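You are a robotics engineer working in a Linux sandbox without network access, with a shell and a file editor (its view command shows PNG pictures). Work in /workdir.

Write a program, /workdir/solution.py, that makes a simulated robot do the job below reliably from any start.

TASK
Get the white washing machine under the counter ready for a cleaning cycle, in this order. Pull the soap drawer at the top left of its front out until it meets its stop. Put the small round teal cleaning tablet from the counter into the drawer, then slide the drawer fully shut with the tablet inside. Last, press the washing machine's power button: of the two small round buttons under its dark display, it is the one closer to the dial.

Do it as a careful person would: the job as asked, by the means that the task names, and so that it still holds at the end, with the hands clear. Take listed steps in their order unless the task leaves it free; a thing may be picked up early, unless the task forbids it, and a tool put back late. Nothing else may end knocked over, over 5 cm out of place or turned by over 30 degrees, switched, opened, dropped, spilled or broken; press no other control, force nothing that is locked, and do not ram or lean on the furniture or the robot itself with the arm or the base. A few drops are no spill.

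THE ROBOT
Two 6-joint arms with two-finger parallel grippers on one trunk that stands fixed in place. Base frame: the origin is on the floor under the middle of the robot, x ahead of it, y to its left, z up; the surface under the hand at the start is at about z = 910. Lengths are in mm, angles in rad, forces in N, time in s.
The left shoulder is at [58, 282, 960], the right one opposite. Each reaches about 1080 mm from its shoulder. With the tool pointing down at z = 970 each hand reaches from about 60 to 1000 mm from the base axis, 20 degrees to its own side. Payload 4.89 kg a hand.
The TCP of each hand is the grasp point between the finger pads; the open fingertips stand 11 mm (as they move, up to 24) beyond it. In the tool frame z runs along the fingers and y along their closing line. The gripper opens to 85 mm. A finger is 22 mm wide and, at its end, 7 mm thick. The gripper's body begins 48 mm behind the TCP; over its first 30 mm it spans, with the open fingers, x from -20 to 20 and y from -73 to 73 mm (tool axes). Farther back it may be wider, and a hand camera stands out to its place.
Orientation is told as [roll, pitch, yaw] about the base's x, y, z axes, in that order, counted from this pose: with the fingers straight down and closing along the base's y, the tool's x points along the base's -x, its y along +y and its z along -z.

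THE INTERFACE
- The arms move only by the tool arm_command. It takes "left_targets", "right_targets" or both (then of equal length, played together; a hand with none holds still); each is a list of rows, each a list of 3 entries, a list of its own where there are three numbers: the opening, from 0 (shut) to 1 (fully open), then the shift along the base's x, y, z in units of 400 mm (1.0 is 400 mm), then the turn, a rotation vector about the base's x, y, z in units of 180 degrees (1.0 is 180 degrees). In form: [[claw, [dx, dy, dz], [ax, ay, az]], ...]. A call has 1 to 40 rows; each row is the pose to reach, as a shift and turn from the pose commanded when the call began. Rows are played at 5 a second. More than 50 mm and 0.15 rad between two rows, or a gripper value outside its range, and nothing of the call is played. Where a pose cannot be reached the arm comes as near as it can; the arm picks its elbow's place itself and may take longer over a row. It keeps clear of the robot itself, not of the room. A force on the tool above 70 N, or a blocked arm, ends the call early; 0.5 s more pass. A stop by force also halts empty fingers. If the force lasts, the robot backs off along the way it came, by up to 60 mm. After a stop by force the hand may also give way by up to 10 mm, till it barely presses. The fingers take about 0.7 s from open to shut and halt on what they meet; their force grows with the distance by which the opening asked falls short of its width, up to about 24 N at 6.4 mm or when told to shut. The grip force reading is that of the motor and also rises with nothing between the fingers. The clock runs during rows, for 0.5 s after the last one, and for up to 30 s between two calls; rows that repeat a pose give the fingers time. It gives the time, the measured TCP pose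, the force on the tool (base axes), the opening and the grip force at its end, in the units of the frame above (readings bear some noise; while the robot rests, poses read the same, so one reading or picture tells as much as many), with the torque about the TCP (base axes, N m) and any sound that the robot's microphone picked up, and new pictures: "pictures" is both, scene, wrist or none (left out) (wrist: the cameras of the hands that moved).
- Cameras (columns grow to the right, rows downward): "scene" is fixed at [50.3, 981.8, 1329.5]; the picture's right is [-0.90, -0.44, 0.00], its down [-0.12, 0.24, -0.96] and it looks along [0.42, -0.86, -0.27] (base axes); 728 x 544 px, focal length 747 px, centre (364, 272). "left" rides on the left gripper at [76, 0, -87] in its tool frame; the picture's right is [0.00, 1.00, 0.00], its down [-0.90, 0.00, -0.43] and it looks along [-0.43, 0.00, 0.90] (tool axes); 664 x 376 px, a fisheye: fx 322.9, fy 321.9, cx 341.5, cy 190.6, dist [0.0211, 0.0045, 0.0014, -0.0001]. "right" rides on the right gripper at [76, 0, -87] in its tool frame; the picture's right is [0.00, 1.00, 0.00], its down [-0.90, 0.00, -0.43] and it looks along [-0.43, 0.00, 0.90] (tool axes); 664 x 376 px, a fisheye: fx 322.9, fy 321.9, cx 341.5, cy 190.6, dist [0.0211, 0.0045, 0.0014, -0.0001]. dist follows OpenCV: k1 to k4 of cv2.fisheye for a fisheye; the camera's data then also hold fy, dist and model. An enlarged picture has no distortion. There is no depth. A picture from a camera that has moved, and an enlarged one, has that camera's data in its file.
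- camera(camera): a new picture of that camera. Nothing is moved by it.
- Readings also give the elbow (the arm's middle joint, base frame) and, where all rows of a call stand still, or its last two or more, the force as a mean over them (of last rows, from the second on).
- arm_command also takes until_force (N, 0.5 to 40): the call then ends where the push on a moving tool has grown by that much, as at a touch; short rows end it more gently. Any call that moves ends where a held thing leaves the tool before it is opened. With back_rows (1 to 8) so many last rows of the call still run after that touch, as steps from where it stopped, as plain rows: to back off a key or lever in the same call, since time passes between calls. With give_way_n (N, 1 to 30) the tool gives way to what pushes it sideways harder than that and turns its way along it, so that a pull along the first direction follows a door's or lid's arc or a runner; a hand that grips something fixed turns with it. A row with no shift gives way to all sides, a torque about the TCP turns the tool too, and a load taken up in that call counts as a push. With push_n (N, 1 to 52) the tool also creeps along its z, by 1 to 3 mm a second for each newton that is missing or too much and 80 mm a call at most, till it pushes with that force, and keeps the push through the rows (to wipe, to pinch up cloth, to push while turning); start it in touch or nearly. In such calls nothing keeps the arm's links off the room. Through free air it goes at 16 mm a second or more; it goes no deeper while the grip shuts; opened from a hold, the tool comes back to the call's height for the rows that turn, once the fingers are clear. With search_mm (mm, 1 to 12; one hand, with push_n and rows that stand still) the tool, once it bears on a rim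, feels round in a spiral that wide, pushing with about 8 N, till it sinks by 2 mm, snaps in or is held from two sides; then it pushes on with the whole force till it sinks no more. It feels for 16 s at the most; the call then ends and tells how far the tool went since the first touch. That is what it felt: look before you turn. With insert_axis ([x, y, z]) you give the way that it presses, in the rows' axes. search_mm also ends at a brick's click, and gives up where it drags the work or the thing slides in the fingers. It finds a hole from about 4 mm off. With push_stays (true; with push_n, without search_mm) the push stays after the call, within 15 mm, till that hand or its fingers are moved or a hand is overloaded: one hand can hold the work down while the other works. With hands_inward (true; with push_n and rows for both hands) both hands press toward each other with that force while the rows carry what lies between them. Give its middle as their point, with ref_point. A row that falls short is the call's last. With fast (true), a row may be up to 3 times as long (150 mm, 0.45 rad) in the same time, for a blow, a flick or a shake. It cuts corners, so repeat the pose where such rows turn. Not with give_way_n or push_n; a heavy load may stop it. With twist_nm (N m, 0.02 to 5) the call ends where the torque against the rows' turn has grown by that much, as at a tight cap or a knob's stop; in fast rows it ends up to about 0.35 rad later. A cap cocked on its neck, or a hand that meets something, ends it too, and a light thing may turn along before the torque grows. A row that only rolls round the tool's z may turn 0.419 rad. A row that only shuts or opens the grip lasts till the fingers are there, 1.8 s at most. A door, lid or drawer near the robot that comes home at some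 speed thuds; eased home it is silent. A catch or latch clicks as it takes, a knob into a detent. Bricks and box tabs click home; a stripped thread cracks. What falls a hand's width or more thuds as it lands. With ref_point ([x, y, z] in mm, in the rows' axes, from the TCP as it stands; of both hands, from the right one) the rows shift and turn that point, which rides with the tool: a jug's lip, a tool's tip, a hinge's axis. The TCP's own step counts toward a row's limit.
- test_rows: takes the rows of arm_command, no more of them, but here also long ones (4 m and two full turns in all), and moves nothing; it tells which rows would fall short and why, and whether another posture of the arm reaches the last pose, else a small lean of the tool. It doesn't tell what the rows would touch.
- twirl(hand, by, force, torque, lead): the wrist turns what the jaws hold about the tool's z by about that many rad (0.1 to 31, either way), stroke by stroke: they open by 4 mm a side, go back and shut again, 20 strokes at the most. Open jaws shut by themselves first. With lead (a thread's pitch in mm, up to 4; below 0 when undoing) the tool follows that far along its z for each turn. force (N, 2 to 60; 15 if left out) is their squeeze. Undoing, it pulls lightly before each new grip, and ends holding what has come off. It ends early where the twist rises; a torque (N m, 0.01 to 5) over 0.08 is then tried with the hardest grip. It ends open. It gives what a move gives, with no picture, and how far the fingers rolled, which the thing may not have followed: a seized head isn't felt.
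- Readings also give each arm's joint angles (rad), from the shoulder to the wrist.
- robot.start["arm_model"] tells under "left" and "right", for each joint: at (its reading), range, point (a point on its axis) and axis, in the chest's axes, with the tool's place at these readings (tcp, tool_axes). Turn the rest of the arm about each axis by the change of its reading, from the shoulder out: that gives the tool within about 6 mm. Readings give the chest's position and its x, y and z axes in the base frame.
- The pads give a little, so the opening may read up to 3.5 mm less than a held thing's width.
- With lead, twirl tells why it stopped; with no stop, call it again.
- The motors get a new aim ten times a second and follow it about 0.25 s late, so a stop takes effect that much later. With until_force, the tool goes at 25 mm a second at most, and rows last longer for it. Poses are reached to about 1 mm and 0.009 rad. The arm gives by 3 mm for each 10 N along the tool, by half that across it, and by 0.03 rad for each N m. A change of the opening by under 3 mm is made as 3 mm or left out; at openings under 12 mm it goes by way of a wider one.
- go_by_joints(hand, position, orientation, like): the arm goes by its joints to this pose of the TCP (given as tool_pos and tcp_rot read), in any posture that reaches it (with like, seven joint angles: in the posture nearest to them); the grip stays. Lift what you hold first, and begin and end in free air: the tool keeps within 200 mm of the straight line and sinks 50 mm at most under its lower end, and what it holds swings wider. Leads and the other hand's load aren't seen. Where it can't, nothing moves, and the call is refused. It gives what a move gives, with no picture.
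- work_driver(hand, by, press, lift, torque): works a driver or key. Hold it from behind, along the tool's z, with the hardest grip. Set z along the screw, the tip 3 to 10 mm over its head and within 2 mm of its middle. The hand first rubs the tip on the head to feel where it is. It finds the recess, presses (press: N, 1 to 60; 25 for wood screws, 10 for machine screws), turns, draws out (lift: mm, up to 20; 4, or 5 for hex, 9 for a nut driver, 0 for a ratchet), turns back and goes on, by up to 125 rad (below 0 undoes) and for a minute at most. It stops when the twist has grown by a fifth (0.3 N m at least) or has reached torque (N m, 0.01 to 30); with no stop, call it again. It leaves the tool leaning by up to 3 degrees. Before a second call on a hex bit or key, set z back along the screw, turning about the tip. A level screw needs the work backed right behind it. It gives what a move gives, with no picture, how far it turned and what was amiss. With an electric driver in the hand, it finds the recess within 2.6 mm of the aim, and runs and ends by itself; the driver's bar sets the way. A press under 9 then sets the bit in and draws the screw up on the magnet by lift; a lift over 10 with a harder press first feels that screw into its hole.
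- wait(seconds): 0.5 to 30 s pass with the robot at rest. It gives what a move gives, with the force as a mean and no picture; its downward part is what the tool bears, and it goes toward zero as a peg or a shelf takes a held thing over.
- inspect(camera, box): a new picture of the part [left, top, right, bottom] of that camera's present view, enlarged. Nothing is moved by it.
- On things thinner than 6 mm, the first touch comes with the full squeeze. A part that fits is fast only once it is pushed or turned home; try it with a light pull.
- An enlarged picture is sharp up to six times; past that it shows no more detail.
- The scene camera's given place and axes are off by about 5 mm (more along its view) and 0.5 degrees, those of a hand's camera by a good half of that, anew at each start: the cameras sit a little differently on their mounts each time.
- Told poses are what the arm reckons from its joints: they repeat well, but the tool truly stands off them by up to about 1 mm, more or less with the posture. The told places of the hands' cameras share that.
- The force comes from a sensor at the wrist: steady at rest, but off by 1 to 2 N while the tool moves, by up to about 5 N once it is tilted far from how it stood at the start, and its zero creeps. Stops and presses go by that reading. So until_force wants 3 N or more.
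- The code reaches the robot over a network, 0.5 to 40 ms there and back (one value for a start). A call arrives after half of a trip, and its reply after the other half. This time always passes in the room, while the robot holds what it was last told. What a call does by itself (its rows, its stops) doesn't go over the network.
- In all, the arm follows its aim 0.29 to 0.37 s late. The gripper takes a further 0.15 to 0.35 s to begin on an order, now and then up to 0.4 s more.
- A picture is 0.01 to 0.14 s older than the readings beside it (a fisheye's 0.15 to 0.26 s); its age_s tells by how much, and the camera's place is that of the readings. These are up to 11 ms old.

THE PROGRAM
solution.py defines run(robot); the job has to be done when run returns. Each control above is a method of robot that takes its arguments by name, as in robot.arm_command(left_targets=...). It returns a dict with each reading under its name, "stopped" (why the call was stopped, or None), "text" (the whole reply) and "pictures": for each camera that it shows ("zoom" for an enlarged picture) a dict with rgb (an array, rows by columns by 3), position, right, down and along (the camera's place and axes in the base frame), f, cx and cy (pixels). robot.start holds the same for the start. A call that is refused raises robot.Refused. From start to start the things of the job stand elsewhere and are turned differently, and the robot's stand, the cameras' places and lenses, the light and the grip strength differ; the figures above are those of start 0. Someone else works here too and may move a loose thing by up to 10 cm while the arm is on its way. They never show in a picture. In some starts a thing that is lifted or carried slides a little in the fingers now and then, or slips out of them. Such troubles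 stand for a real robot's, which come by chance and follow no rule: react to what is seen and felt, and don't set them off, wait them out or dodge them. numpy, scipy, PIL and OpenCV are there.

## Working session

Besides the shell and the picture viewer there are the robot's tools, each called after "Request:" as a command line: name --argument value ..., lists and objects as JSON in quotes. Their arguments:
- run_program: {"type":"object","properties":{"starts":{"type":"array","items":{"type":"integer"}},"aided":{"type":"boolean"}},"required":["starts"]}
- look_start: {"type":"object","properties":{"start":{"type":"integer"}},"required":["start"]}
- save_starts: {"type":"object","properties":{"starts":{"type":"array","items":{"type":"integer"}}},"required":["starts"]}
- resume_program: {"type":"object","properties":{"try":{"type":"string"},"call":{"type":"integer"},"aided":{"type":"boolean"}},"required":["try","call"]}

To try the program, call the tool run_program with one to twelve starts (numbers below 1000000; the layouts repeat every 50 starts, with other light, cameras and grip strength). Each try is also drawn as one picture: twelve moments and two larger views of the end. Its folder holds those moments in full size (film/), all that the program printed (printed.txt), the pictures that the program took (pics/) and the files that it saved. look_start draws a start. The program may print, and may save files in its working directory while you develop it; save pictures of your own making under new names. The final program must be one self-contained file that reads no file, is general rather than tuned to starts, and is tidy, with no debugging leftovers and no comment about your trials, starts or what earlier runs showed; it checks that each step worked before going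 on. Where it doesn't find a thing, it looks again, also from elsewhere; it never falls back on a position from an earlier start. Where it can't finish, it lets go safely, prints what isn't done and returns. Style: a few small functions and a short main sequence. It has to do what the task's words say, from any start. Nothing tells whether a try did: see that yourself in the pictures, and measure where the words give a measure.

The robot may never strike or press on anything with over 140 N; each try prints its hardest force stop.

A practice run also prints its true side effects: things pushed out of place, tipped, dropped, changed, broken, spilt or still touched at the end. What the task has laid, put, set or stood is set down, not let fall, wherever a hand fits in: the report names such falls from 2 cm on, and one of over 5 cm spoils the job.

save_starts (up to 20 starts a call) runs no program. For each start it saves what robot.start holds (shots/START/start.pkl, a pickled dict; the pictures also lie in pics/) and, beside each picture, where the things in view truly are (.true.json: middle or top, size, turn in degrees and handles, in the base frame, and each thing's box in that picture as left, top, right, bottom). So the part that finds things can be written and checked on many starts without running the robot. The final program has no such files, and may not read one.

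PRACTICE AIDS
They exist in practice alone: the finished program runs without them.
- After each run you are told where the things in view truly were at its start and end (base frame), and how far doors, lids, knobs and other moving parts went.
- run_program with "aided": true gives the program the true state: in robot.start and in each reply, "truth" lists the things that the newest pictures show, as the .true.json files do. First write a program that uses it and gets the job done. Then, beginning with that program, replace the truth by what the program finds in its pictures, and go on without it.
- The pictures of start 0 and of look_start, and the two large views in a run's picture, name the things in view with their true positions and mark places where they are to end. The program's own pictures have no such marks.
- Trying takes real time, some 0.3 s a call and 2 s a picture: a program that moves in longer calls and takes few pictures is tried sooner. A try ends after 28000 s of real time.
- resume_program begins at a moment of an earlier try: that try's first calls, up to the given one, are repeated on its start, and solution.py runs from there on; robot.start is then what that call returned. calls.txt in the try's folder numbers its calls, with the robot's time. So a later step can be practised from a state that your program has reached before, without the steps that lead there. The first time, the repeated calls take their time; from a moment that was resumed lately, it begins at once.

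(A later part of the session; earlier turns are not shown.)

```bash
cd /workdir && sed -n 315,495p dev/main.py
```

```text
    def colours(self, points):
        """The colours at a grid of points; NaN where the picture doesn't show them."""
        return cv2.remap(self.rgb, *self.pixels(points), cv2.INTER_LINEAR, borderValue=[np.nan] * 3)

    def detail(self, points, normal):
        """How finely the picture shows a surface at these points, from 0 to 1."""
        rays = points - self.eye
        far = np.linalg.norm(rays, axis=-1)
        return np.minimum(self.lens["f"] / far * np.sqrt(np.abs(rays @ normal) / far) / 0.6, 1)


def grid(xs, ys, zs):
    """The points of a plane: two of the arguments are ranges, which become its rows and columns."""
    return np.stack(np.meshgrid(xs, ys, zs, indexing="ij"), -1).squeeze().astype(float)


def hsv(colours):
    return np.moveaxis(cv2.cvtColor(np.float32(np.nan_to_num(colours)), cv2.COLOR_RGB2HSV), -1, 0)


def woodiness(colours):
    """From 1 for the colour of the counter's wood to 0 for others."""
    hue, saturation, value = hsv(colours)
    return np.clip((saturation - 0.28) / 0.16, 0, 1) * (np.abs(hue - 29) < 15) * (value > 0.17)


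def plainness(colours):
    """From 1 for pale colours, as of the walls and the washer, to 0 for strong or dark ones."""
    _, saturation, value = hsv(colours)
    return np.clip((0.42 - saturation) / 0.12, 0, 1) * (value > 0.2)


def contrast(colours):
    """How much lighter each place is than the places round it; 0 where nothing is seen."""
    seen = np.float32(np.isfinite(colours[..., 0]))
    light = np.log(np.nan_to_num(colours).mean(-1) + 0.05) * seen
    return (light - cv2.GaussianBlur(light, (0, 0), 6) / (cv2.GaussianBlur(seen, (0, 0), 6) + 1e-6)) * seen


def counter_edges(views):
    """The clearest straight borders of wood that face the robot: their strengths, and frames along them."""
    span, votes = np.arange(-1500, 1500, 6.), 0
    top = grid(span, span, TOP)
    for view in views:
        faces = np.array([view.colours(top), view.colours(top - (TOP - UNDERSIDE) * Z)])
        vote = np.minimum(*map(woodiness, faces)) - np.maximum(*map(plainness, faces))
        votes = votes + vote * np.isfinite(faces).all((0, -1)) * view.detail(top, Z)
    places, votes, edges = top[votes != 0], votes[votes != 0], []
    for turn in np.radians(np.arange(-225, 45, 1.)):
        frame = upright([0, 0, 0], turn)
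        summed = np.cumsum(np.bincount((places @ frame[:3, 1] / 4).clip(0, 400).astype(int), votes, 401)[1:-1])
        rise = summed[12:] - 2 * summed[6:-6] + summed[:-12]
        edges.append((rise.max(), shifted(frame, (4 * (rise.argmax() + 8) - EDGE) * frame[:3, 1])))
    peaks = [edge for k, edge in enumerate(edges) if edge[0] == max(e[0] for e in edges[max(k - 6, 0):k + 7])]
    return sorted(peaks, key=lambda edge: -edge[0])[:4]


def match_front(views, frame):
    """Slides a sketch of washer and dryer along the frame's x; returns how well it fits best, and the frame there."""
    xs, zs = np.arange(-1900, 1900, 8.), np.arange(-60, 860, 8.)
    x, _, z = np.moveaxis(grid(np.arange(-250, 1100, 8.), 0, zs), -1, 0)
    doors = np.minimum(np.hypot(x - 190, z - 430), np.hypot(x - 840, z - 430)) < 200
    display = (np.abs(x - DISPLAY[0]) < DISPLAY_HALF[0]) & (np.abs(z - DISPLAY[2]) < DISPLAY_HALF[1])
    sketch = np.select([z < 20, doors, display, x < WALL, x < -105, x < 490, x < 545, z > 720],
                       [0.45, 0.48, 0.1, 0.8, 0.6, 1.0, 0.35, 0.25], 0.65)
    front = carried(frame, grid(xs, FRONT, zs))
    seen = np.zeros(front.shape[:2], np.float32)
    for view in views:
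        if (view.eye - frame[:3, 3]) @ frame[:3, 1] < -150:
            seen += contrast(view.colours(front)).clip(-0.3, 0.3) * view.detail(front, frame[:3, 1])
    fits = cv2.matchTemplate(seen, contrast(np.float32(sketch[..., None])), cv2.TM_CCORR)[:, 0]
    return fits.max(), shifted(frame, (xs[fits.argmax()] + 250) * frame[:3, 0])


def see_display(view):
    """The washer's frame within the view's frame, from the outline of the dark display; None if it isn't seen."""
    places = grid(np.arange(200, 590, 0.5), FRONT, np.arange(730, 865, 0.5))
    light = np.nan_to_num(view.colours(places).mean(-1))
    dark = np.uint8(light < 0.5 * np.percentile(light, 70))
    for outline in cv2.findContours(dark, cv2.RETR_LIST, cv2.CHAIN_APPROX_NONE)[0]:
        height, length = np.sort(cv2.minAreaRect(outline)[1]) / 2
        if not (100 < length < 220 and 3.5 * height < length < 6.5 * height):
            continue
        points = places[outline[:, 0, 1], outline[:, 0, 0]]

        def misses(guess):
            back = np.linalg.inv(upright(guess[:3], guess[3]))
            eye, rays = carried(back, view.eye), (points - view.eye) @ back[:3, :3].T
            hits = eye + rays * (FRONT - eye[1]) / rays[:, 1:2]
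            return (np.abs(hits - DISPLAY)[:, ::2] - DISPLAY_HALF).max(1) - guess[4]

        centre = view.eye + (points.mean(0) - view.eye) * 2 * DISPLAY_HALF[0] / length
        fit = least_squares(misses, [*(centre - DISPLAY), 0, 0], loss="soft_l1", x_scale=[1, 1, 1, 0.005, 0.2])
        if np.abs(fit.fun).mean() < 0.8 and abs(fit.x[2]) < 15:
            return upright(fit.x[:3] * [1, 1, 0], fit.x[3])
    return None


def see_rings(view, places, radius, count):
    """The middles of the clearest round outlines of that radius in a grid of 0.5 mm; fewer if there aren't so many."""
    light = cv2.GaussianBlur(np.log(np.nan_to_num(view.colours(places).mean(-1)) + 0.05), (0, 0), 1.2)
    slope = np.gradient(light, axis=0) + 1j * np.gradient(light, axis=1)
    span = np.arange(-radius - 2, radius + 2.1, 0.5)
    spokes = span[:, None] + 1j * span
    ring = np.abs(np.abs(spokes) - radius) < 1
    fit = fftconvolve(slope ** 2 / (np.abs(slope) ** 2 + 0.008 ** 2), ring * np.exp(-2j * np.angle(spokes)), "same").real
    fit, found = fit / ring.sum(), []
    while len(found) < count and fit.max() > 0.3:
        found.append(places[np.unravel_index(fit.argmax(), fit.shape)])
        fit[np.linalg.norm(places - found[-1], axis=-1) < 3 * radius] = 0
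    return found


def see_power_button(view):
    """Of the two buttons under the display, the one that is closer to the dial; None if they aren't all seen."""
    buttons = see_rings(view, grid(np.arange(290, 485, 0.5), FRONT - 4, np.arange(734, 785, 0.5)), 8.5, 2)
    dials = see_rings(view, grid(np.arange(135, 300, 0.5), FRONT - 22, np.arange(735, 820, 0.5)), 21., 1)
    if len(buttons) < 2 or not dials:
        return None
    return min(buttons, key=lambda button: np.linalg.norm(button - dials[0]))


def display_lit(view):
    light = view.colours(grid(DISPLAY[0] + np.arange(-35, 35.), FRONT, DISPLAY[2] + np.arange(-9, 9.))).mean(-1)
    return (light > 0.55).mean() > 0.05


def see_tablet(view, places):
    """The middle of a small teal patch that stands alone in a grid of 1 mm; None if there is none."""
    wood = view.rgb[woodiness(view.rgb) > 0.9]
    balance = [1, 0.75, 0.47] / np.median(wood, 0) if len(wood) > 2000 else 1
    hue, saturation, value = hsv(view.colours(places) * balance)
    green = (hue > 110) & (hue < 200) & (saturation > 0.22)
    teal, other = green * np.clip(1.8 - np.abs(hue - 176) / 13, 0, 1), 1. * (~green & (value > 0))
    apart = np.hypot(*np.mgrid[-26:27, -26:27])
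    disc, ring = apart < 8, np.abs(apart - 23) < 3
    fit = fftconvolve(teal, disc / disc.sum(), "same") * fftconvolve(other, ring / ring.sum(), "same")
    if fit.max() < 0.6:
        return None
    middle = places[np.unravel_index(fit.argmax(), fit.shape)]
    for _ in range(3):
        weights = teal * (np.linalg.norm(places - middle, axis=-1) < 17)
        middle = np.tensordot(weights, places, 2) / weights.sum()
    return middle


def on_counter(near=(300, 260), reach=(490, 320)):
    """A grid of places where the tablet may lie."""
    xs, ys = (np.arange(middle - half, middle + half) for middle, half in zip(near, reach))
    return grid(xs, ys, TOP + TABLET_HEIGHT / 2)


def map_room(views, spot):
    """A function that tells how far points are from the things round the tablet; below 0 inside them.

    Something may stand wherever no view looks through to the wood, but not on the flannel's side.
    """
    corner, layers = np.array([WALL - 21, EDGE - 10, TOP + 1]), []
    for height in np.arange(TOP + 1, TOP + 62, 3):
        places = grid(np.arange(corner[0], 520, 3), np.arange(corner[1], 500, 3), height)
        x, y, eye = places[..., 0], places[..., 1], views[-1].eye
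        behind = eye + (places - eye) * (spot[2] - eye[2]) / (height - eye[2])
        free = np.linalg.norm(behind - spot, axis=-1) < 17
        free |= (y < 0) & (x > WALL) | (x > CLUTTER[1, 0] - 10) & (y < 300)
        for view in views:
            free |= woodiness(view.colours(places)) > 0.6
        layers.append(cv2.morphologyEx(np.uint8(free), cv2.MORPH_CLOSE, np.ones((3, 3))) > 0)
    free = np.pad(np.stack(layers, -1), [(0, 0), (0, 0), (0, 30)], constant_values=True)
    gaps = 3 * np.where(free, distance_transform_edt(free) - 0.5, 0.5 - distance_transform_edt(~free))
    return lambda points: map_coordinates(gaps, np.moveaxis(points - corner, -1, 0) / 3, order=1, mode="nearest")


# Planning

def hand_outline(opening):
    """Points on the gripper and its camera, in the tool's frame."""
    backs, half = np.arange(0, 121, 5.), opening / 2
    spans = np.interp(backs, [0, 30, 51, 96, 120], [half + 7, half + 9, half + 31, 67, 38])
    widths = np.interp(backs, [30, 44, 90, 120], [11, 20, 20, 38])
    fingers = [[x * width, y * span, TIP - back] for back, *sizes in zip(backs, spans, widths)
               for width, span in ((11, sizes[0]), (sizes[1], 0.6 * sizes[0])) for x in (-1, 1) for y in (-1, 1)]
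```

```bash
cd /workdir && cat dev/main.py dev/dbg.py > solution.py && python3 -c "import ast;ast.parse(open('solution.py').read())" && echo ok
```

```text
ok
```

Request:
run_program --starts '[317,321,324,338,330,340]'

```text
start 317: the program ran to its end; ended at 133 s after 60 calls; force stops 0; side effects: none; picture: runs/020_start317/film.png
truly, at the start (base frame, mm): washing machine soap drawer middle [1013.0, -156.0, 770.0], slid to 0.0 (shut 0.0, open 200.0); cleaning tablet middle [867.0, -226.0, 913.0], turned 15.0 degrees; washing machine power button middle [717.0, -335.0, 760.0], slid to -0.0 (shut 0.0, open 2.0); baby bib middle [446.0, 203.0, 1356.0], its own corners [[385.0, 243.0, 1318.0], [482.0, 150.0, 1310.0], [516.0, 160.0, 1343.0], [405.0, 269.0, 1333.0]], 26% lying open; duster middle [651.0, -2.0, 1317.0], its own corners [[568.0, 58.0, 1228.0], [698.0, -74.0, 1233.0], [735.0, -50.0, 1221.0], [595.0, 68.0, 1228.0]], 18% lying open; flannel middle [729.0, -475.0, 913.0], its own corners [[704.0, -286.0, 913.0], [544.0, -492.0, 913.0], [750.0, -656.0, 913.0], [910.0, -450.0, 913.0]], 100% lying open; hand towel middle [683.0, 307.0, 1368.0], its own corners [[557.0, 414.0, 1238.0], [776.0, 200.0, 1215.0], [808.0, 198.0, 1243.0], [585.0, 418.0, 1219.0]], 11% lying open; washing machine start button middle [643.0, -409.0, 760.0], slid to -0.0 (shut 0.0, open 2.0)
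truly, at the end (base frame, mm): washing machine soap drawer middle [1013.0, -156.0, 770.0], slid to -0.0 (shut 0.0, open 200.0); washing machine power button middle [717.0, -335.0, 760.0], slid to -0.0 (shut 0.0, open 2.0); baby bib middle [446.0, 203.0, 1356.0], its own corners [[385.0, 243.0, 1318.0], [482.0, 150.0, 1310.0], [516.0, 160.0, 1343.0], [405.0, 269.0, 1333.0]], 26% lying open; washing machine program dial middle [821.0, -219.0, 776.0], turned to 0.0 degrees (shut 0.0, open 315.0); duster middle [651.0, -2.0, 1317.0], its own corners [[568.0, 58.0, 1228.0], [698.0, -74.0, 1233.0], [735.0, -50.0, 1221.0], [595.0, 68.0, 1228.0]], 18% lying open; washing machine start button middle [643.0, -409.0, 760.0], slid to -0.0 (shut 0.0, open 2.0); flannel middle [729.0, -475.0, 913.0], its own corners [[704.0, -286.0, 913.0], [544.0, -492.0, 913.0], [750.0, -656.0, 913.0], [910.0, -450.0, 913.0]], 100% lying open; hand towel middle [683.0, 307.0, 1368.0], its own corners [[557.0, 414.0, 1238.0], [776.0, 200.0, 1215.0], [808.0, 198.0, 1243.0], [585.0, 418.0, 1219.0]], 11% lying open; laundry pod middle [991.0, -192.0, 924.0], turned -135.0 degrees; capsule tub middle [996.0, -148.0, 935.0], turned -135.0 degrees; dosing cup middle [968.0, -317.0, 940.0], turned -135.0 degrees
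truly, parts that move: washing machine soap drawer slides from 0 (shut) to 200 (open) mm: 0 at the start, 0 to 200 on the way, -0 at the end; washing machine power button slides from 0 (shut) to 2 (open) mm: -0 at the start, -0 to 1.8 on the way, -0 at the end; washing machine start button slides from 0 (shut) to 2 (open) mm: -0 at the start, -0 to -0 on the way, -0 at the end; washing machine program dial turns from 0 (shut) to 315 (open) degrees: 0 at the start, 0 to 0 on the way, 0 at the end; washing machine door turns from 0 (shut) to 130 (open) degrees: 0 at the start, 0 to 0 on the way, 0 at the end; radio volume knob turns from 0 (shut) to 270 (open) degrees: 0 at the start, 0 to 0 on the way, 0 at the end; radio tuning knob turns from 0 (shut) to 270 (open) degrees: 0 at the start, 0 to 0 on the way, 0 at the end; tumble dryer water tank slides from 0 (shut) to 200 (open) mm: 0 at the start, 0 to 0 on the way, 0 at the end
The tablet is in the shut drawer and the washing machine is switched on.

start 321: the program ran to its end; ended at 103 s after 44 calls; force stops 0; side effects: none; picture: runs/020_start321/film.png
truly, at the start (base frame, mm): washing machine soap drawer middle [978.0, -50.0, 770.0], slid to 0.0 (shut 0.0, open 200.0); cleaning tablet middle [827.0, -169.0, 913.0], turned -70.0 degrees; washing machine power button middle [681.0, -229.0, 760.0], slid to -0.0 (shut 0.0, open 2.0); baby bib middle [410.0, 309.0, 1356.0], its own corners [[350.0, 349.0, 1318.0], [447.0, 256.0, 1310.0], [481.0, 266.0, 1343.0], [370.0, 374.0, 1333.0]], 27% lying open; duster middle [616.0, 104.0, 1317.0], its own corners [[532.0, 164.0, 1228.0], [663.0, 32.0, 1233.0], [700.0, 56.0, 1221.0], [560.0, 174.0, 1228.0]], 18% lying open; flannel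 middle [693.0, -369.0, 913.0], its own corners [[669.0, -180.0, 913.0], [509.0, -386.0, 913.0], [715.0, -550.0, 913.0], [874.0, -344.0, 913.0]], 100% lying open; wool sock middle [385.0, 503.0, 1393.0], its own corners [[330.0, 541.0, 1379.0], [430.0, 452.0, 1323.0], [421.0, 492.0, 1364.0], [371.0, 542.0, 1354.0]], 24% lying open; wool sock middle [367.0, -613.0, 913.0], its own corners [[279.0, -620.0, 913.0], [352.0, -739.0, 913.0], [473.0, -533.0, 913.0], [424.0, -480.0, 913.0]], 100% lying open; hand towel middle [648.0, 413.0, 1368.0], its own corners [[522.0, 520.0, 1238.0], [741.0, 306.0, 1215.0], [773.0, 304.0, 1243.0], [550.0, 524.0, 1219.0]], 11% lying open; towel warmer door middle [485.0, -727.0, 1109.0], turned to 0.0 degrees (shut 0.0, open 110.0); washing machine start button middle [607.0, -303.0, 760.0], slid to -0.0 (shut 0.0, open 2.0); tumble dryer water tank middle [500.0, -488.0, 768.0], slid to 0.0 (shut 0.0, open 200.0)
truly, at the end (base frame, mm): washing machine soap drawer middle [978.0, -50.0, 770.0], slid to 0.0 (shut 0.0, open 200.0); washing machine power button middle [681.0, -229.0, 760.0], slid to -0.0 (shut 0.0, open 2.0); baby bib middle [410.0, 309.0, 1356.0], its own corners [[350.0, 349.0, 1318.0], [447.0, 256.0, 1310.0], [481.0, 266.0, 1343.0], [370.0, 374.0, 1333.0]], 27% lying open; duster middle [616.0, 104.0, 1317.0], its own corners [[532.0, 164.0, 1228.0], [663.0, 32.0, 1233.0], [700.0, 56.0, 1221.0], [560.0, 174.0, 1228.0]], 18% lying open; washing machine program dial middle [785.0, -113.0, 776.0], turned to 0.0 degrees (shut 0.0, open 315.0); washing machine start button middle [607.0, -303.0, 760.0], slid to -0.0 (shut 0.0, open 2.0); flannel middle [693.0, -369.0, 913.0], its own corners [[669.0, -180.0, 913.0],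 [509.0, -386.0, 913.0], [715.0, -550.0, 913.0], [874.0, -344.0, 913.0]], 100% lying open; wool sock middle [385.0, 503.0, 1393.0], its own corners [[330.0, 541.0, 1379.0], [430.0, 452.0, 1323.0], [421.0, 492.0, 1364.0], [371.0, 542.0, 1354.0]], 24% lying open; hand towel middle [648.0, 413.0, 1368.0], its own corners [[522.0, 520.0, 1238.0], [741.0, 306.0, 1215.0], [773.0, 304.0, 1243.0], [550.0, 524.0, 1219.0]], 11% lying open
truly, parts that move: washing machine soap drawer slides from 0 (shut) to 200 (open) mm: 0 at the start, 0 to 200 on the way, 0 at the end; washing machine power button slides from 0 (shut) to 2 (open) mm: -0 at the start, -0 to -0 on the way, -0 at the end; towel warmer door turns from 0 (shut) to 110 (open) degrees: 0 at the start, 0 to 0 on the way, 0 at the end; washing machine start button slides from 0 (shut) to 2 (open) mm: -0 at the start, -0 to -0 on the way, -0 at the end; tumble dryer water tank slides from 0 (shut) to 200 (open) mm: 0 at the start, 0 to 0 on the way, 0 at the end; washing machine program dial turns from 0 (shut) to 315 (open) degrees: 0 at the start, 0 to 0 on the way, 0 at the end; washing machine door turns from 0 (shut) to 130 (open) degrees: 0 at the start, 0 to 0 on the way, 0 at the end; radio volume knob turns from 0 (shut) to 270 (open) degrees: 0 at the start, 0 to 0 on the way, 0 at the end
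Stopped, as the arm has no room to get there. Not done: press the power button.

start 324: the program ran to its end; ended at 29 s after 14 calls; force stops 0; side effects: none; picture: runs/020_start324/film.png
truly, at the start (base frame, mm): washing machine soap drawer middle [942.0, -86.0, 770.0], slid to 0.0 (shut 0.0, open 200.0); cleaning tablet middle [856.0, -438.0, 913.0], turned 68.0 degrees; baby bib middle [375.0, 274.0, 1356.0], its own corners [[314.0, 314.0, 1318.0], [411.0, 221.0, 1310.0], [446.0, 231.0, 1343.0], [334.0, 339.0, 1333.0]], 27% lying open; duster middle [581.0, 68.0, 1317.0], its own corners [[497.0, 129.0, 1228.0], [627.0, -3.0, 1233.0], [664.0, 21.0, 1221.0], [524.0, 139.0, 1228.0]], 18% lying open; hand towel middle [613.0, 377.0, 1368.0], its own corners [[486.0, 485.0, 1238.0], [705.0, 270.0, 1215.0], [738.0, 268.0, 1243.0], [514.0, 489.0, 1219.0]], 11% lying open; flannel middle [658.0, -405.0, 913.0], its own corners [[633.0, -216.0, 913.0], [474.0, -421.0, 913.0], [679.0, -585.0, 913.0], [839.0, -379.0, 913.0]], 100% lying open
truly, at the end (base frame, mm): washing machine soap drawer middle [801.0, 56.0, 770.0], slid to 200.0 (shut 0.0, open 200.0); cleaning tablet middle [856.0, -438.0, 913.0], turned 68.0 degrees; washing machine power button middle [646.0, -264.0, 760.0], slid to -0.0 (shut 0.0, open 2.0); baby bib middle [375.0, 274.0, 1356.0], its own corners [[314.0, 314.0, 1318.0], [411.0, 221.0, 1310.0], [446.0, 231.0, 1343.0], [334.0, 339.0, 1333.0]], 26% lying open; duster middle [581.0, 68.0, 1317.0], its own corners [[497.0, 129.0, 1228.0], [627.0, -3.0, 1233.0], [664.0, 21.0, 1221.0], [524.0, 139.0, 1228.0]], 18% lying open; washing machine program dial middle [750.0, -149.0, 776.0], turned to 0.0 degrees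 (shut 0.0, open 315.0); hand towel middle [613.0, 377.0, 1368.0], its own corners [[486.0, 485.0, 1238.0], [705.0, 270.0, 1215.0], [738.0, 268.0, 1243.0], [514.0, 489.0, 1219.0]], 11% lying open; wool sock middle [349.0, 468.0, 1393.0], its own corners [[295.0, 505.0, 1379.0], [395.0, 416.0, 1323.0], [385.0, 456.0, 1364.0], [336.0, 507.0, 1354.0]], 24% lying open
truly, parts that move: washing machine soap drawer slides from 0 (shut) to 200 (open) mm: 0 at the start, 0 to 200 on the way, 200 at the end; washing machine program dial turns from 0 (shut) to 315 (open) degrees: 0 at the start, 0 to 0 on the way, 0 at the end; washing machine power button slides from 0 (shut) to 2 (open) mm: -0 at the start, -0 to -0 on the way, -0 at the end; washing machine start button slides from 0 (shut) to 2 (open) mm: -0 at the start, -0 to -0 on the way, -0 at the end; washing machine door turns from 0 (shut) to 130 (open) degrees: 0 at the start, 0 to 0 on the way, 0 at the end
Stopped, as the drawer did not come out to its stop. Not done: pull the soap drawer out, put the tablet into the drawer, shut the drawer, press the power button.

start 338: the program ran to its end; ended at 4 s after 2 calls; force stops 0; side effects: none; picture: runs/020_start338/film.png
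truly, at the start (base frame, mm): washing machine soap drawer middle [1013.0, -86.0, 770.0], slid to 0.0 (shut 0.0, open 200.0); baby bib middle [446.0, 274.0, 1356.0], its own corners [[385.0, 314.0, 1318.0], [482.0, 221.0, 1310.0], [516.0, 231.0, 1343.0], [405.0, 339.0, 1333.0]], 25% lying open; duster middle [651.0, 68.0, 1317.0], its own corners [[568.0, 129.0, 1228.0], [698.0, -3.0, 1233.0], [735.0, 21.0, 1221.0], [595.0, 139.0, 1228.0]], 18% lying open; flannel middle [729.0, -405.0, 913.0], its own corners [[704.0, -216.0, 913.0], [544.0, -421.0, 913.0], [750.0, -585.0, 913.0], [910.0, -379.0, 913.0]], 100% lying open
truly, at the end (base frame, mm): washing machine soap drawer middle [1013.0, -86.0, 770.0], slid to 0.0 (shut 0.0, open 200.0); washing machine power button middle [717.0, -264.0, 760.0], slid to -0.0 (shut 0.0, open 2.0); baby bib middle [446.0, 274.0, 1356.0], its own corners [[385.0, 314.0, 1318.0], [482.0, 221.0, 1310.0], [516.0, 231.0, 1343.0], [405.0, 339.0, 1333.0]], 25% lying open; washing machine program dial middle [821.0, -149.0, 776.0], turned to 0.0 degrees (shut 0.0, open 315.0); duster middle [651.0, 68.0, 1317.0], its own corners [[568.0, 129.0, 1228.0], [698.0, -3.0, 1233.0], [735.0, 21.0, 1221.0], [595.0, 139.0, 1228.0]], 18% lying open; washing machine start button middle [643.0, -338.0, 760.0], slid to -0.0 (shut 0.0, open 2.0); flannel middle [729.0, -405.0, 913.0], its own corners [[704.0, -216.0, 913.0], [544.0, -421.0, 913.0], [750.0, -585.0, 913.0], [910.0, -379.0, 913.0]], 100% lying open
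truly, parts that move: washing machine soap drawer slides from 0 (shut) to 200 (open) mm: 0 at the start, 0 to 0 on the way, 0 at the end; washing machine program dial turns from 0 (shut) to 315 (open) degrees: 0 at the start, 0 to 0 on the way, 0 at the end; washing machine start button slides from 0 (shut) to 2 (open) mm: -0 at the start, -0 to -0 on the way, -0 at the end; washing machine power button slides from 0 (shut) to 2 (open) mm: -0 at the start, -0 to -0 on the way, -0 at the end
Stopped, as the arm did not get through: it fell short. Not done: find the washing machine, pull the soap drawer out, put the tablet into the drawer, shut the drawer, press the power button.

start 330: the program ran to its end; ended at 183 s after 78 calls; force stops 0; side effects: none; picture: runs/020_start330/film.png
truly, at the start (base frame, mm): washing machine soap drawer middle [1048.0, -121.0, 770.0], slid to 0.0 (shut 0.0, open 200.0); cleaning tablet middle [1017.0, -195.0, 913.0], turned 36.0 degrees; washing machine power button middle [752.0, -300.0, 760.0], slid to -0.0 (shut 0.0, open 2.0); duster middle [687.0, 33.0, 1317.0], its own corners [[603.0, 93.0, 1228.0], [734.0, -39.0, 1233.0], [771.0, -15.0, 1221.0], [630.0, 103.0, 1228.0]], 18% lying open; flannel middle [764.0, -440.0, 913.0], its own corners [[739.0, -251.0, 913.0], [580.0, -457.0, 913.0], [785.0, -621.0, 913.0], [945.0, -415.0, 913.0]], 100% lying open; washing machine start button middle [678.0, -374.0, 760.0], slid to -0.0 (shut 0.0, open 2.0)
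truly, at the end (base frame, mm): washing machine soap drawer middle [1048.0, -121.0, 770.0], slid to 0.0 (shut 0.0, open 200.0); cleaning tablet middle [1098.0, -86.0, 744.0], turned -90.0 degrees; washing machine power button middle [752.0, -300.0, 760.0], slid to -0.0 (shut 0.0, open 2.0); washing machine program dial middle [856.0, -184.0, 776.0], turned to 0.0 degrees (shut 0.0, open 315.0); washing machine start button middle [678.0, -374.0, 760.0], slid to -0.0 (shut 0.0, open 2.0); duster middle [687.0, 33.0, 1317.0], its own corners [[603.0, 93.0, 1228.0], [734.0, -39.0, 1233.0], [771.0, -15.0, 1221.0], [630.0, 103.0, 1228.0]], 18% lying open; flannel middle [764.0, -440.0, 913.0], its own corners [[739.0, -251.0, 913.0], [580.0, -457.0, 913.0], [785.0, -621.0, 913.0], [945.0, -415.0, 913.0]], 100% lying open
truly, parts that move: washing machine soap drawer slides from 0 (shut) to 200 (open) mm: 0 at the start, 0 to 200 on the way, 0 at the end; washing machine power button slides from 0 (shut) to 2 (open) mm: -0 at the start, -0 to 1.2 on the way, -0 at the end; washing machine start button slides from 0 (shut) to 2 (open) mm: -0 at the start, -0 to -0 on the way, -0 at the end; washing machine program dial turns from 0 (shut) to 315 (open) degrees: 0 at the start, 0 to 0 on the way, 0 at the end; washing machine door turns from 0 (shut) to 130 (open) degrees: 0 at the start, 0 to 0 on the way, 0 at the end; radio volume knob turns from 0 (shut) to 270 (open) degrees: 0 at the start, 0 to 0 on the way, 0 at the end; radio tuning knob turns from 0 (shut) to 270 (open) degrees: 0 at the start, 0 to 0 on the way, 0 at the end; tumble dryer water tank slides from 0 (shut) to 200 (open) mm: 0 at the start, 0 to 0 on the way, 0 at the end
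The tablet is in the shut drawer and the washing machine is switched on.

start 340: the program ran to its end; ended at 119 s after 48 calls; force stops 0; side effects: none; picture: runs/020_start340/film.png
truly, at the start (base frame, mm): washing machine soap drawer middle [756.0, -927.0, 770.0], slid to 0.0 (shut 0.0, open 200.0); cleaning tablet middle [503.0, -812.0, 913.0], turned -24.0 degrees; washing machine power button middle [420.0, -844.0, 760.0], slid to -0.0 (shut 0.0, open 2.0); duster middle [609.0, -562.0, 1317.0], its own corners [[592.0, -460.0, 1228.0], [591.0, -646.0, 1233.0], [634.0, -655.0, 1221.0], [619.0, -473.0, 1228.0]], 18% lying open; baby bib middle [609.0, -271.0, 1356.0], its own corners [[594.0, -201.0, 1318.0], [597.0, -335.0, 1310.0], [628.0, -352.0, 1343.0], [626.0, -197.0, 1333.0]], 25% lying open; wool sock middle [728.0, -116.0, 1393.0], its own corners [[716.0, -51.0, 1379.0], [724.0, -185.0, 1323.0], [745.0, -150.0, 1364.0], [746.0, -79.0, 1354.0]], 24% lying open
truly, at the end (base frame, mm): washing machine soap drawer middle [756.0, -927.0, 770.0], slid to -0.0 (shut 0.0, open 200.0); cleaning tablet middle [820.0, -942.0, 744.0], turned -33.0 degrees; washing machine power button middle [420.0, -844.0, 760.0], slid to -0.0 (shut 0.0, open 2.0); washing machine program dial middle [575.0, -836.0, 776.0], turned to 0.0 degrees (shut 0.0, open 315.0); washing machine start button middle [315.0, -844.0, 760.0], slid to -0.0 (shut 0.0, open 2.0); flannel middle [329.0, -951.0, 913.0], its own corners [[445.0, -800.0, 913.0], [187.0, -833.0, 913.0], [216.0, -1094.0, 913.0], [475.0, -1062.0, 913.0]], 100% lying open; laundry pod middle [715.0, -904.0, 924.0], turned -180.0 degrees; capsule tub middle [750.0, -876.0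, 935.0], turned -180.0 degrees; baby bib middle [609.0, -271.0, 1356.0], its own corners [[594.0, -201.0, 1318.0], [597.0, -335.0, 1310.0], [628.0, -352.0, 1343.0], [626.0, -197.0, 1333.0]], 25% lying open; dosing cup middle [610.0, -976.0, 940.0], turned 180.0 degrees; laundry pod middle [785.0, -904.0, 924.0], turned -180.0 degrees; duster middle [609.0, -562.0, 1317.0], its own corners [[592.0, -460.0, 1228.0], [591.0, -646.0, 1233.0], [634.0, -655.0, 1221.0], [619.0, -473.0, 1228.0]], 18% lying open; wool sock middle [728.0, -116.0, 1393.0], its own corners [[716.0, -51.0, 1379.0], [724.0, -185.0, 1323.0], [745.0, -150.0, 1364.0], [746.0, -79.0, 1354.0]], 24% lying open
truly, parts that move: washing machine soap drawer slides from 0 (shut) to 200 (open) mm: 0 at the start, 0 to 200 on the way, -0 at the end; washing machine power button slides from 0 (shut) to 2 (open) mm: -0 at the start, -0 to 1.8 on the way, -0 at the end; washing machine program dial turns from 0 (shut) to 315 (open) degrees: 0 at the start, 0 to 0 on the way, 0 at the end; washing machine start button slides from 0 (shut) to 2 (open) mm: -0 at the start, -0 to -0 on the way, -0 at the end; washing machine door turns from 0 (shut) to 130 (open) degrees: 0 at the start, 0 to 0 on the way, 0 at the end; radio volume knob turns from 0 (shut) to 270 (open) degrees: 0 at the start, 0 to 0 on the way, 0 at the end; radio tuning knob turns from 0 (shut) to 270 (open) degrees: 0 at the start, 0 to 0 on the way, 0 at the end; tumble dryer water tank slides from 0 (shut) to 200 (open) mm: 0 at the start, 0 to 0 on the way, 0 at the end
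The tablet is in the shut drawer and the washing machine is switched on.
```

```bash
cd /workdir && (cd dev && python3 sm.py 020); echo; tail -12 runs/020_start321/log.txt | cut -c1-260; echo; cat runs/020_start324/log.txt | cut -c1-300; echo; cat runs/020_start338/log.txt | cut -c1-600; cat runs/020_start338/calls.txt | cut -c1-400
```

```text
317 open@41,-12,758 open@47,-208,756 err(-3.8,-1.3,0.3°) t(158,50) t(160,50) g[lean 0 h 0 el 0.8] t(160,50) come@160,51,932 t- pick_tablet=False t(251,27) t(254,27) g[lean 0 h 0 el 1.25] t(254,27) come@254,28,933 t(255,28) via1 lay_@-49,-81,768 t(-56,-80) shut@42,-3,757:click btn[340.5, 758.0] pres@338,-6,758:click | The tablet is in the shut draw
321 open@42,-7,758 open@43,-209,757 err(-0.4,0.4,-0.1°) t- t(195,82) t(200,82) g[lean 0 h 0 el 0.96] t(195,81) come@196,81,933 t(195,82) via0 t(-55,-81) shut@42,-3,759:click btn[345.0, 758.0] | Stopped, as the arm has no roo
324 open@42,-12,758 open@42,-11,757 open@42,-237,759:the held thing left the tool | Stopped, as the drawer did not
330 open@42,-14,758 open@42,-11,757 open@44,-209,755 err(0.6,0.5,0.0°) t(78,135) t(76,131) g[lean 30 h 110 el 0.43] t(75,133) come@77,127,935 t(74,134) via0 lay_@88,38,1046:the held thing left the tool thud t- t(61,42) t(64,40) g[lean 16 h 161 el 0.47] t(62,42) come@66,41,935 t- pick_tablet=False t(135,28) t(137,20) g[lean 8 h -159 el 0.69] t(138,21) come@140,22,934 t(137,21) via0 t(-56,-89) shut@42,-3,760:click btn[342.0, 760.0] pres@340,-5,759:click | The tablet is in the shut draw
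338 find@321,-207,938:right hand out of reach, approached as far as the arm can: r let_@321,-207,938:right hand out of reach, approached as far as the arm can: r | Stopped, as the arm did not ge
340 open@42,-1,758 open@38,-210,756 err(-2.0,-0.1,-359.9°) t(262,-12) t(263,-14) g[lean 0 h 0 el 1.77] t(262,-11) come@261,-11,933 t(262,-10) via0 lay_@-49,-81,767 t(-54,-81) shut@42,-3,759:click btn[340.0, 762.0] pres@337,-5,759:click | The tablet is in the shut draw

  pic camera frame [907.6  27. ] -135.1
  see_tablet [-55.2 -80.7 743.5] 0.0s
  lay_tablet True 0.1s
85 shut_drawer 16 [  42.3 -249.6  757.7] F [ 1. -7.  3.] o 45.1 
86 shut_drawer 2 [  41.6 -218.8  758.4] F [ 1. -7.  4.] o 45.1 
96 shut_drawer 39 [ 42.5  -3.4 758.6] F [  2. -10.   3.] o 45.1 row 39 (right hand): TOUCH heard: click
96 shut_drawer 2 [ 63.2 -56.7 757.5] F [ 2. -7.  3.] o 45.1 
100 look_at_panel 16 [ 299.8 -216.1  899.9] F [ 0. -4.  2.] o 85.1 
  pic camera frame [907.6  27. ] -135.1
  pic inspect frame [907.6  27. ] -135.1
  see_power_button [345.  20. 758.] 0.0s
103 let_go 11 [ 304.5 -244.1  927.9] F [ 1. -4.  2.] o 0.0 

3 find_washer 11 [ 320.8 -240.4  920.3] F [-2. -2.  3.] o 85.1 
  pic camera frame [875.4 -12.7] -135.0
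  see_display (array([0.8, 2. ]), np.float64(-0.45)) 0.0s
4 look_at_panel 1 [ 299.3 -214.5  899.5] F [-2. -2.  3.] o 85.1 
  pic camera frame [876.3 -14.7] -135.45
  pic inspect frame [876.3 -14.7] -135.45
  see_display (array([-1.7,  1.3]), np.float64(-0.23)) 0.0s
8 open_drawer 16 [ 41.8 -63.8 758.7] F [-3. -2.  5.] o 45.1 
9 open_drawer 2 [ 41.9 -29.4 756.9] F [-3. -2.  5.] o 45.1 
12 open_drawer 16 [ 42.2 -12.3 757.8] F [-3. -4.  4.] o 45.1 row 9 (right hand): TOUCH
13 open_drawer 1 [ 41.8  -7.8 757.8] F [-3. -2.  5.] o 45.1 
14 open_drawer 3 [ 41.9  -8.  757. ] F [-3. -2.  5.] o 26.0 
16 open_drawer 37 [ 41.8 -11.4 757.1] F [-3. -5.  5.] o 26.0 row 3 (right hand): TOUCH
25 open_drawer 37 [  42.9 -215.6  756.7] F [-1. 19.  5.] o 24.9 
26 open_drawer 3 [  41.9 -237.   758.8] F [-3. -2.  5.] o 0.0 row 3 (right hand): the held thing left the tool
29 let_go 10 [  59.7 -271.9  762. ] F [-3. -2.  4.] o 0.0 

3 find_washer 11 [ 321.2 -207.3  938.5] F [ 3. -1. -0.] o 85.2  right hand out of reach, approached as far as the arm can: row 10 (row 10: the arm would meet the other arm; short by 29.0 mm and 0.087 rad)
4 let_go 10 [ 321.2 -207.   938.5] F [ 3. -1. -0.] o 85.2  right hand out of reach, approached as far as the arm can: row 1 (row 1: the arm would meet the other arm; short by 4.0 mm and 0.0 rad)
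1 3.0 s arm_command
2 3.8 s arm_command
```

```bash
cd /workdir && grep -h -c "" runs/020_start338/log.txt; ls runs/020_start338 runs/020_start338/film; cat dev/lib.py; sed -n 1,40p dev/w3.py; for d in runs/01[5-7]* runs/020*; do echo $d $(grep open_drawer $d/log.txt | awk '$3>=20' | cut -d' ' -f3- | cut -c1-75 | tr -s ' ' | tr '\n' '|'); done
```

```text
2
runs/020_start338:
calls.txt
film
film.png
log.txt
pics
printed.txt
solution.py

runs/020_start338/film:
00_0s.png
01_0s.png
02_0s.png
03_0s.png
04_0s.png
05_0s.png
06_4s.png
07_4s.png
08_4s.png
09_4s.png
10_4s.png
11_4s.png
import pickle,json,numpy as np,cv2,os,glob
def truth(s):
    s%=50;T={}
    for c in('scene','left','right'):
        for t in json.load(open(f'/workdir/shots/{s}/pics/000_{c}.true.json'))['things']: T[t['name']]=t
    return T
def frame(s):
    "4x4: washer frame (X right, Y into the washer, Z up; origin under the true handle point) -> base"
    d=truth(s)['washing machine soap drawer'];n=np.array(d['axis']);n/=np.linalg.norm(n)
    M=np.eye(4);M[:3,0]=[-n[1],n[0],0];M[:3,1]=-n;M[:2,3]=d['handles'][0][:2];return M
def start(s): return pickle.load(open(f'/workdir/shots/{s}/start.pkl','rb'))
def load(f):
    p={k:(np.array(v) if isinstance(v,list) else v) for k,v in json.load(open(f[:-4]+'.json')).items()}
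    p['rgb']=cv2.imread(f)[...,::-1].copy();return p
def project(p,P):
    d=np.asarray(P,float)-p['position'];x,y,z=d@p['right'],d@p['down'],d@p['along']
    if p.get('model')=='fisheye':
        r=np.hypot(x,y)+1e-9;t=np.arctan2(r,z);k=p['dist'];s=t*(1+k[0]*t**2+k[1]*t**4+k[2]*t**6+k[3]*t**8)/r
    else: s=np.where(z>1,1/np.maximum(z,1),1e6)
    return np.stack([p['cx']+p['f']*x*s,p['cy']+p.get('fy',p['f'])*y*s],-1)
def ray(p,x,y):
    a,b=(x-p['cx'])/p['f'],(y-p['cy'])/p.get('fy',p['f'])
    if p.get('model')=='fisheye':
        r=np.hypot(a,b);t=r;k=p['dist']
        for _ in range(8): t=r/(1+k[0]*t**2+k[1]*t**4+k[2]*t**6+k[3]*t**8)
        a,b=a*np.tan(t)/r,b*np.tan(t)/r
    d=a*p['right']+b*p['down']+p['along'];return d/np.linalg.norm(d)
def plane(p,M,axis,val,r1,r2,res,grid=0):
    "axis 2: top view (X right, Y up); axis 1: front view (X right, Z up); axis 0: side view (Y right, Z up)"
    a=np.arange(r1[0],r1[1],res);b=np.arange(r2[1],r2[0],-res);A,B=np.meshgrid(a,b);C=np.full_like(A,val,dtype=float)
    P=np.stack({2:[A,B,C],1:[A,C,B],0:[C,A,B]}[axis],-1)@M[:3,:3].T+M[:3,3]
    uv=project(p,P).astype(np.float32)-0.5
    im=cv2.remap(p['rgb'][...,::-1].copy(),uv[...,0],uv[...,1],cv2.INTER_LINEAR)
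    if grid:
        for v in range(int(np.ceil(r1[0]/grid))*grid,int(r1[1]),grid):
            x=int((v-r1[0])/res);im[::4,x]=(0,255,255);cv2.putText(im,str(v),(x+1,im.shape[0]-4),0,0.35,(0,255,255),1)
        for v in range(int(np.ceil(r2[0]/grid))*grid+grid,int(r2[1]),grid):
            y=int((r2[1]-v)/res);im[y,::4]=(0,255,255);cv2.putText(im,str(v),(1,y-2),0,0.35,(0,255,255),1)
    return im
from main import *;import main,lib,fake
def tele(arm,T):
    q=arm.solve(T)[0];B=arm.frame@T;st=arm.state
    st['right_joint angles']=np.insert(q,2,0);st['right_tool_pos']=B[:3,3]
    st['right_tcp_rot']=Rotation.from_matrix(B[:3,:3]@np.diag([-1,1,-1.])).as_euler('xyz')
if __name__=='__main__':
    arm=Arm(fake.Fake(30));arm.frame=upright([979.9,-42.7,0],np.radians(-134.97));arm.obstacles=[CLUTTER,OPEN_DRAWER]
    tele(arm,shifted(at_handle(0),[19,-251.5,-0.6]))
    def play(poses,**o):
        J=arm.solve(poses);_,c,r=skeleton(arm.shoulder,1,J)
        for p,j,a,b,d in list(zip(poses,J,box_gap(c[:, 3:], r[3:], PLATFORM), ball_gap(c, r, *arm.other),ball_gap(c[:, -7:], r[-7:], c[:, :18], r[:18])))[:9]: print(p[:3,3].round(),j.round(2),round(a),round(b),round(d))
        raise SystemExit
    arm.play=play;print(arm.joints.round(2))
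    hover(arm,[130, 70], 330, (30, 40), range(90, 130, 10))
    hover(arm,[110, 280], 240)
runs/015_start100 37 [ 42.7 -208.2 756.4] F [ 3. 2. -3.] o 25.2 row 36 (right hand): TOUCH|
runs/015_start138 37 [ 40.9 -208.6 754.2] F [-5. -1. -1.] o 24.6 row 37 (right hand): TOUCH|
runs/016_start211 37 [ 41.5 -209.6 756.1] F [ 1. -0. -2.] o 24.3 row 37 (right hand): TOUCH|
runs/016_start214 37 [ 41.9 -208.1 756.5] F [ 1. 4. -2.] o 25.1 row 36 (right hand): TOUCH|
runs/016_start222 37 [ 40.1 -209.1 756. ] F [-2. 1. 4.] o 25.2 row 37 (right hand): TOUCH|
runs/016_start223 37 [ 47.2 -208.7 757.1] F [-0. 2. -2.] o 26.0 row 36 (right hand): TOUCH|
runs/016_start230 37 [ 41.2 -208.9 756.8] F [-1. 5. 1.] o 25.6 row 37 (right hand): TOUCH|
runs/016_start231 37 [ 42.8 -208.9 756.4] F [4. 1. 0.] o 25.6 row 36 (right hand): TOUCH|
runs/016_start243 37 [ 41.8 -209. 756.3] F [4. 0. 0.] o 25.4 row 37 (right hand): TOUCH|
runs/016_start290 37 [ 42. -11.8 757.3] F [-1. -6. 1.] o 26.0 row 3 (right hand): TOUCH|37 [ 42.5 -209.9 755.9] F [-1. 1. -4.] o 24.1 row 37 (right hand): TOUCH|
runs/017_start238 37 [ 41.7 -209.4 755.7] F [-2. 3. -2.] o 24.5 row 37 (right hand): TOUCH|
runs/017_start261 37 [ 42.4 -209.2 756.9] F [-5. 3. 7.] o 25.6 row 36 (right hand): TOUCH|
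runs/017_start280 37 [ 35. -208.1 756.5] F [-1. 2. 4.] o 25.2 row 36 (right hand): TOUCH|
runs/017_start293 37 [ 43.6 -208.1 757.8] F [2. 3. 4.] o 26.5 row 36 (right hand): TOUCH|
runs/020_start317 37 [ 47. -208.1 756.1] F [ 8. 7. -1.] o 24.4 row 36 (right hand): TOUCH|
runs/020_start321 37 [ 43.3 -208.9 756.7] F [-0. -6. 3.] o 25.5 row 36 (right hand): TOUCH|
runs/020_start324 37 [ 41.8 -11.4 757.1] F [-3. -5. 5.] o 26.0 row 3 (right hand): TOUCH|37 [ 42.9 -215.6 756.7] F [-1. 19. 5.] o 24.9 |
runs/020_start330 37 [ 42. -11.3 757.1] F [ 1. -8. -1.] o 25.8 row 3 (right hand): TOUCH|37 [ 43.7 -208.6 755.4] F [-3. 1. -4.] o 24.1 row 37 (right hand): TOUCH|
runs/020_start338
runs/020_start340 37 [ 38.2 -210. 756.5] F [-2. 2. -1.] o 25.5 row 37 (right hand): TOUCH|
```

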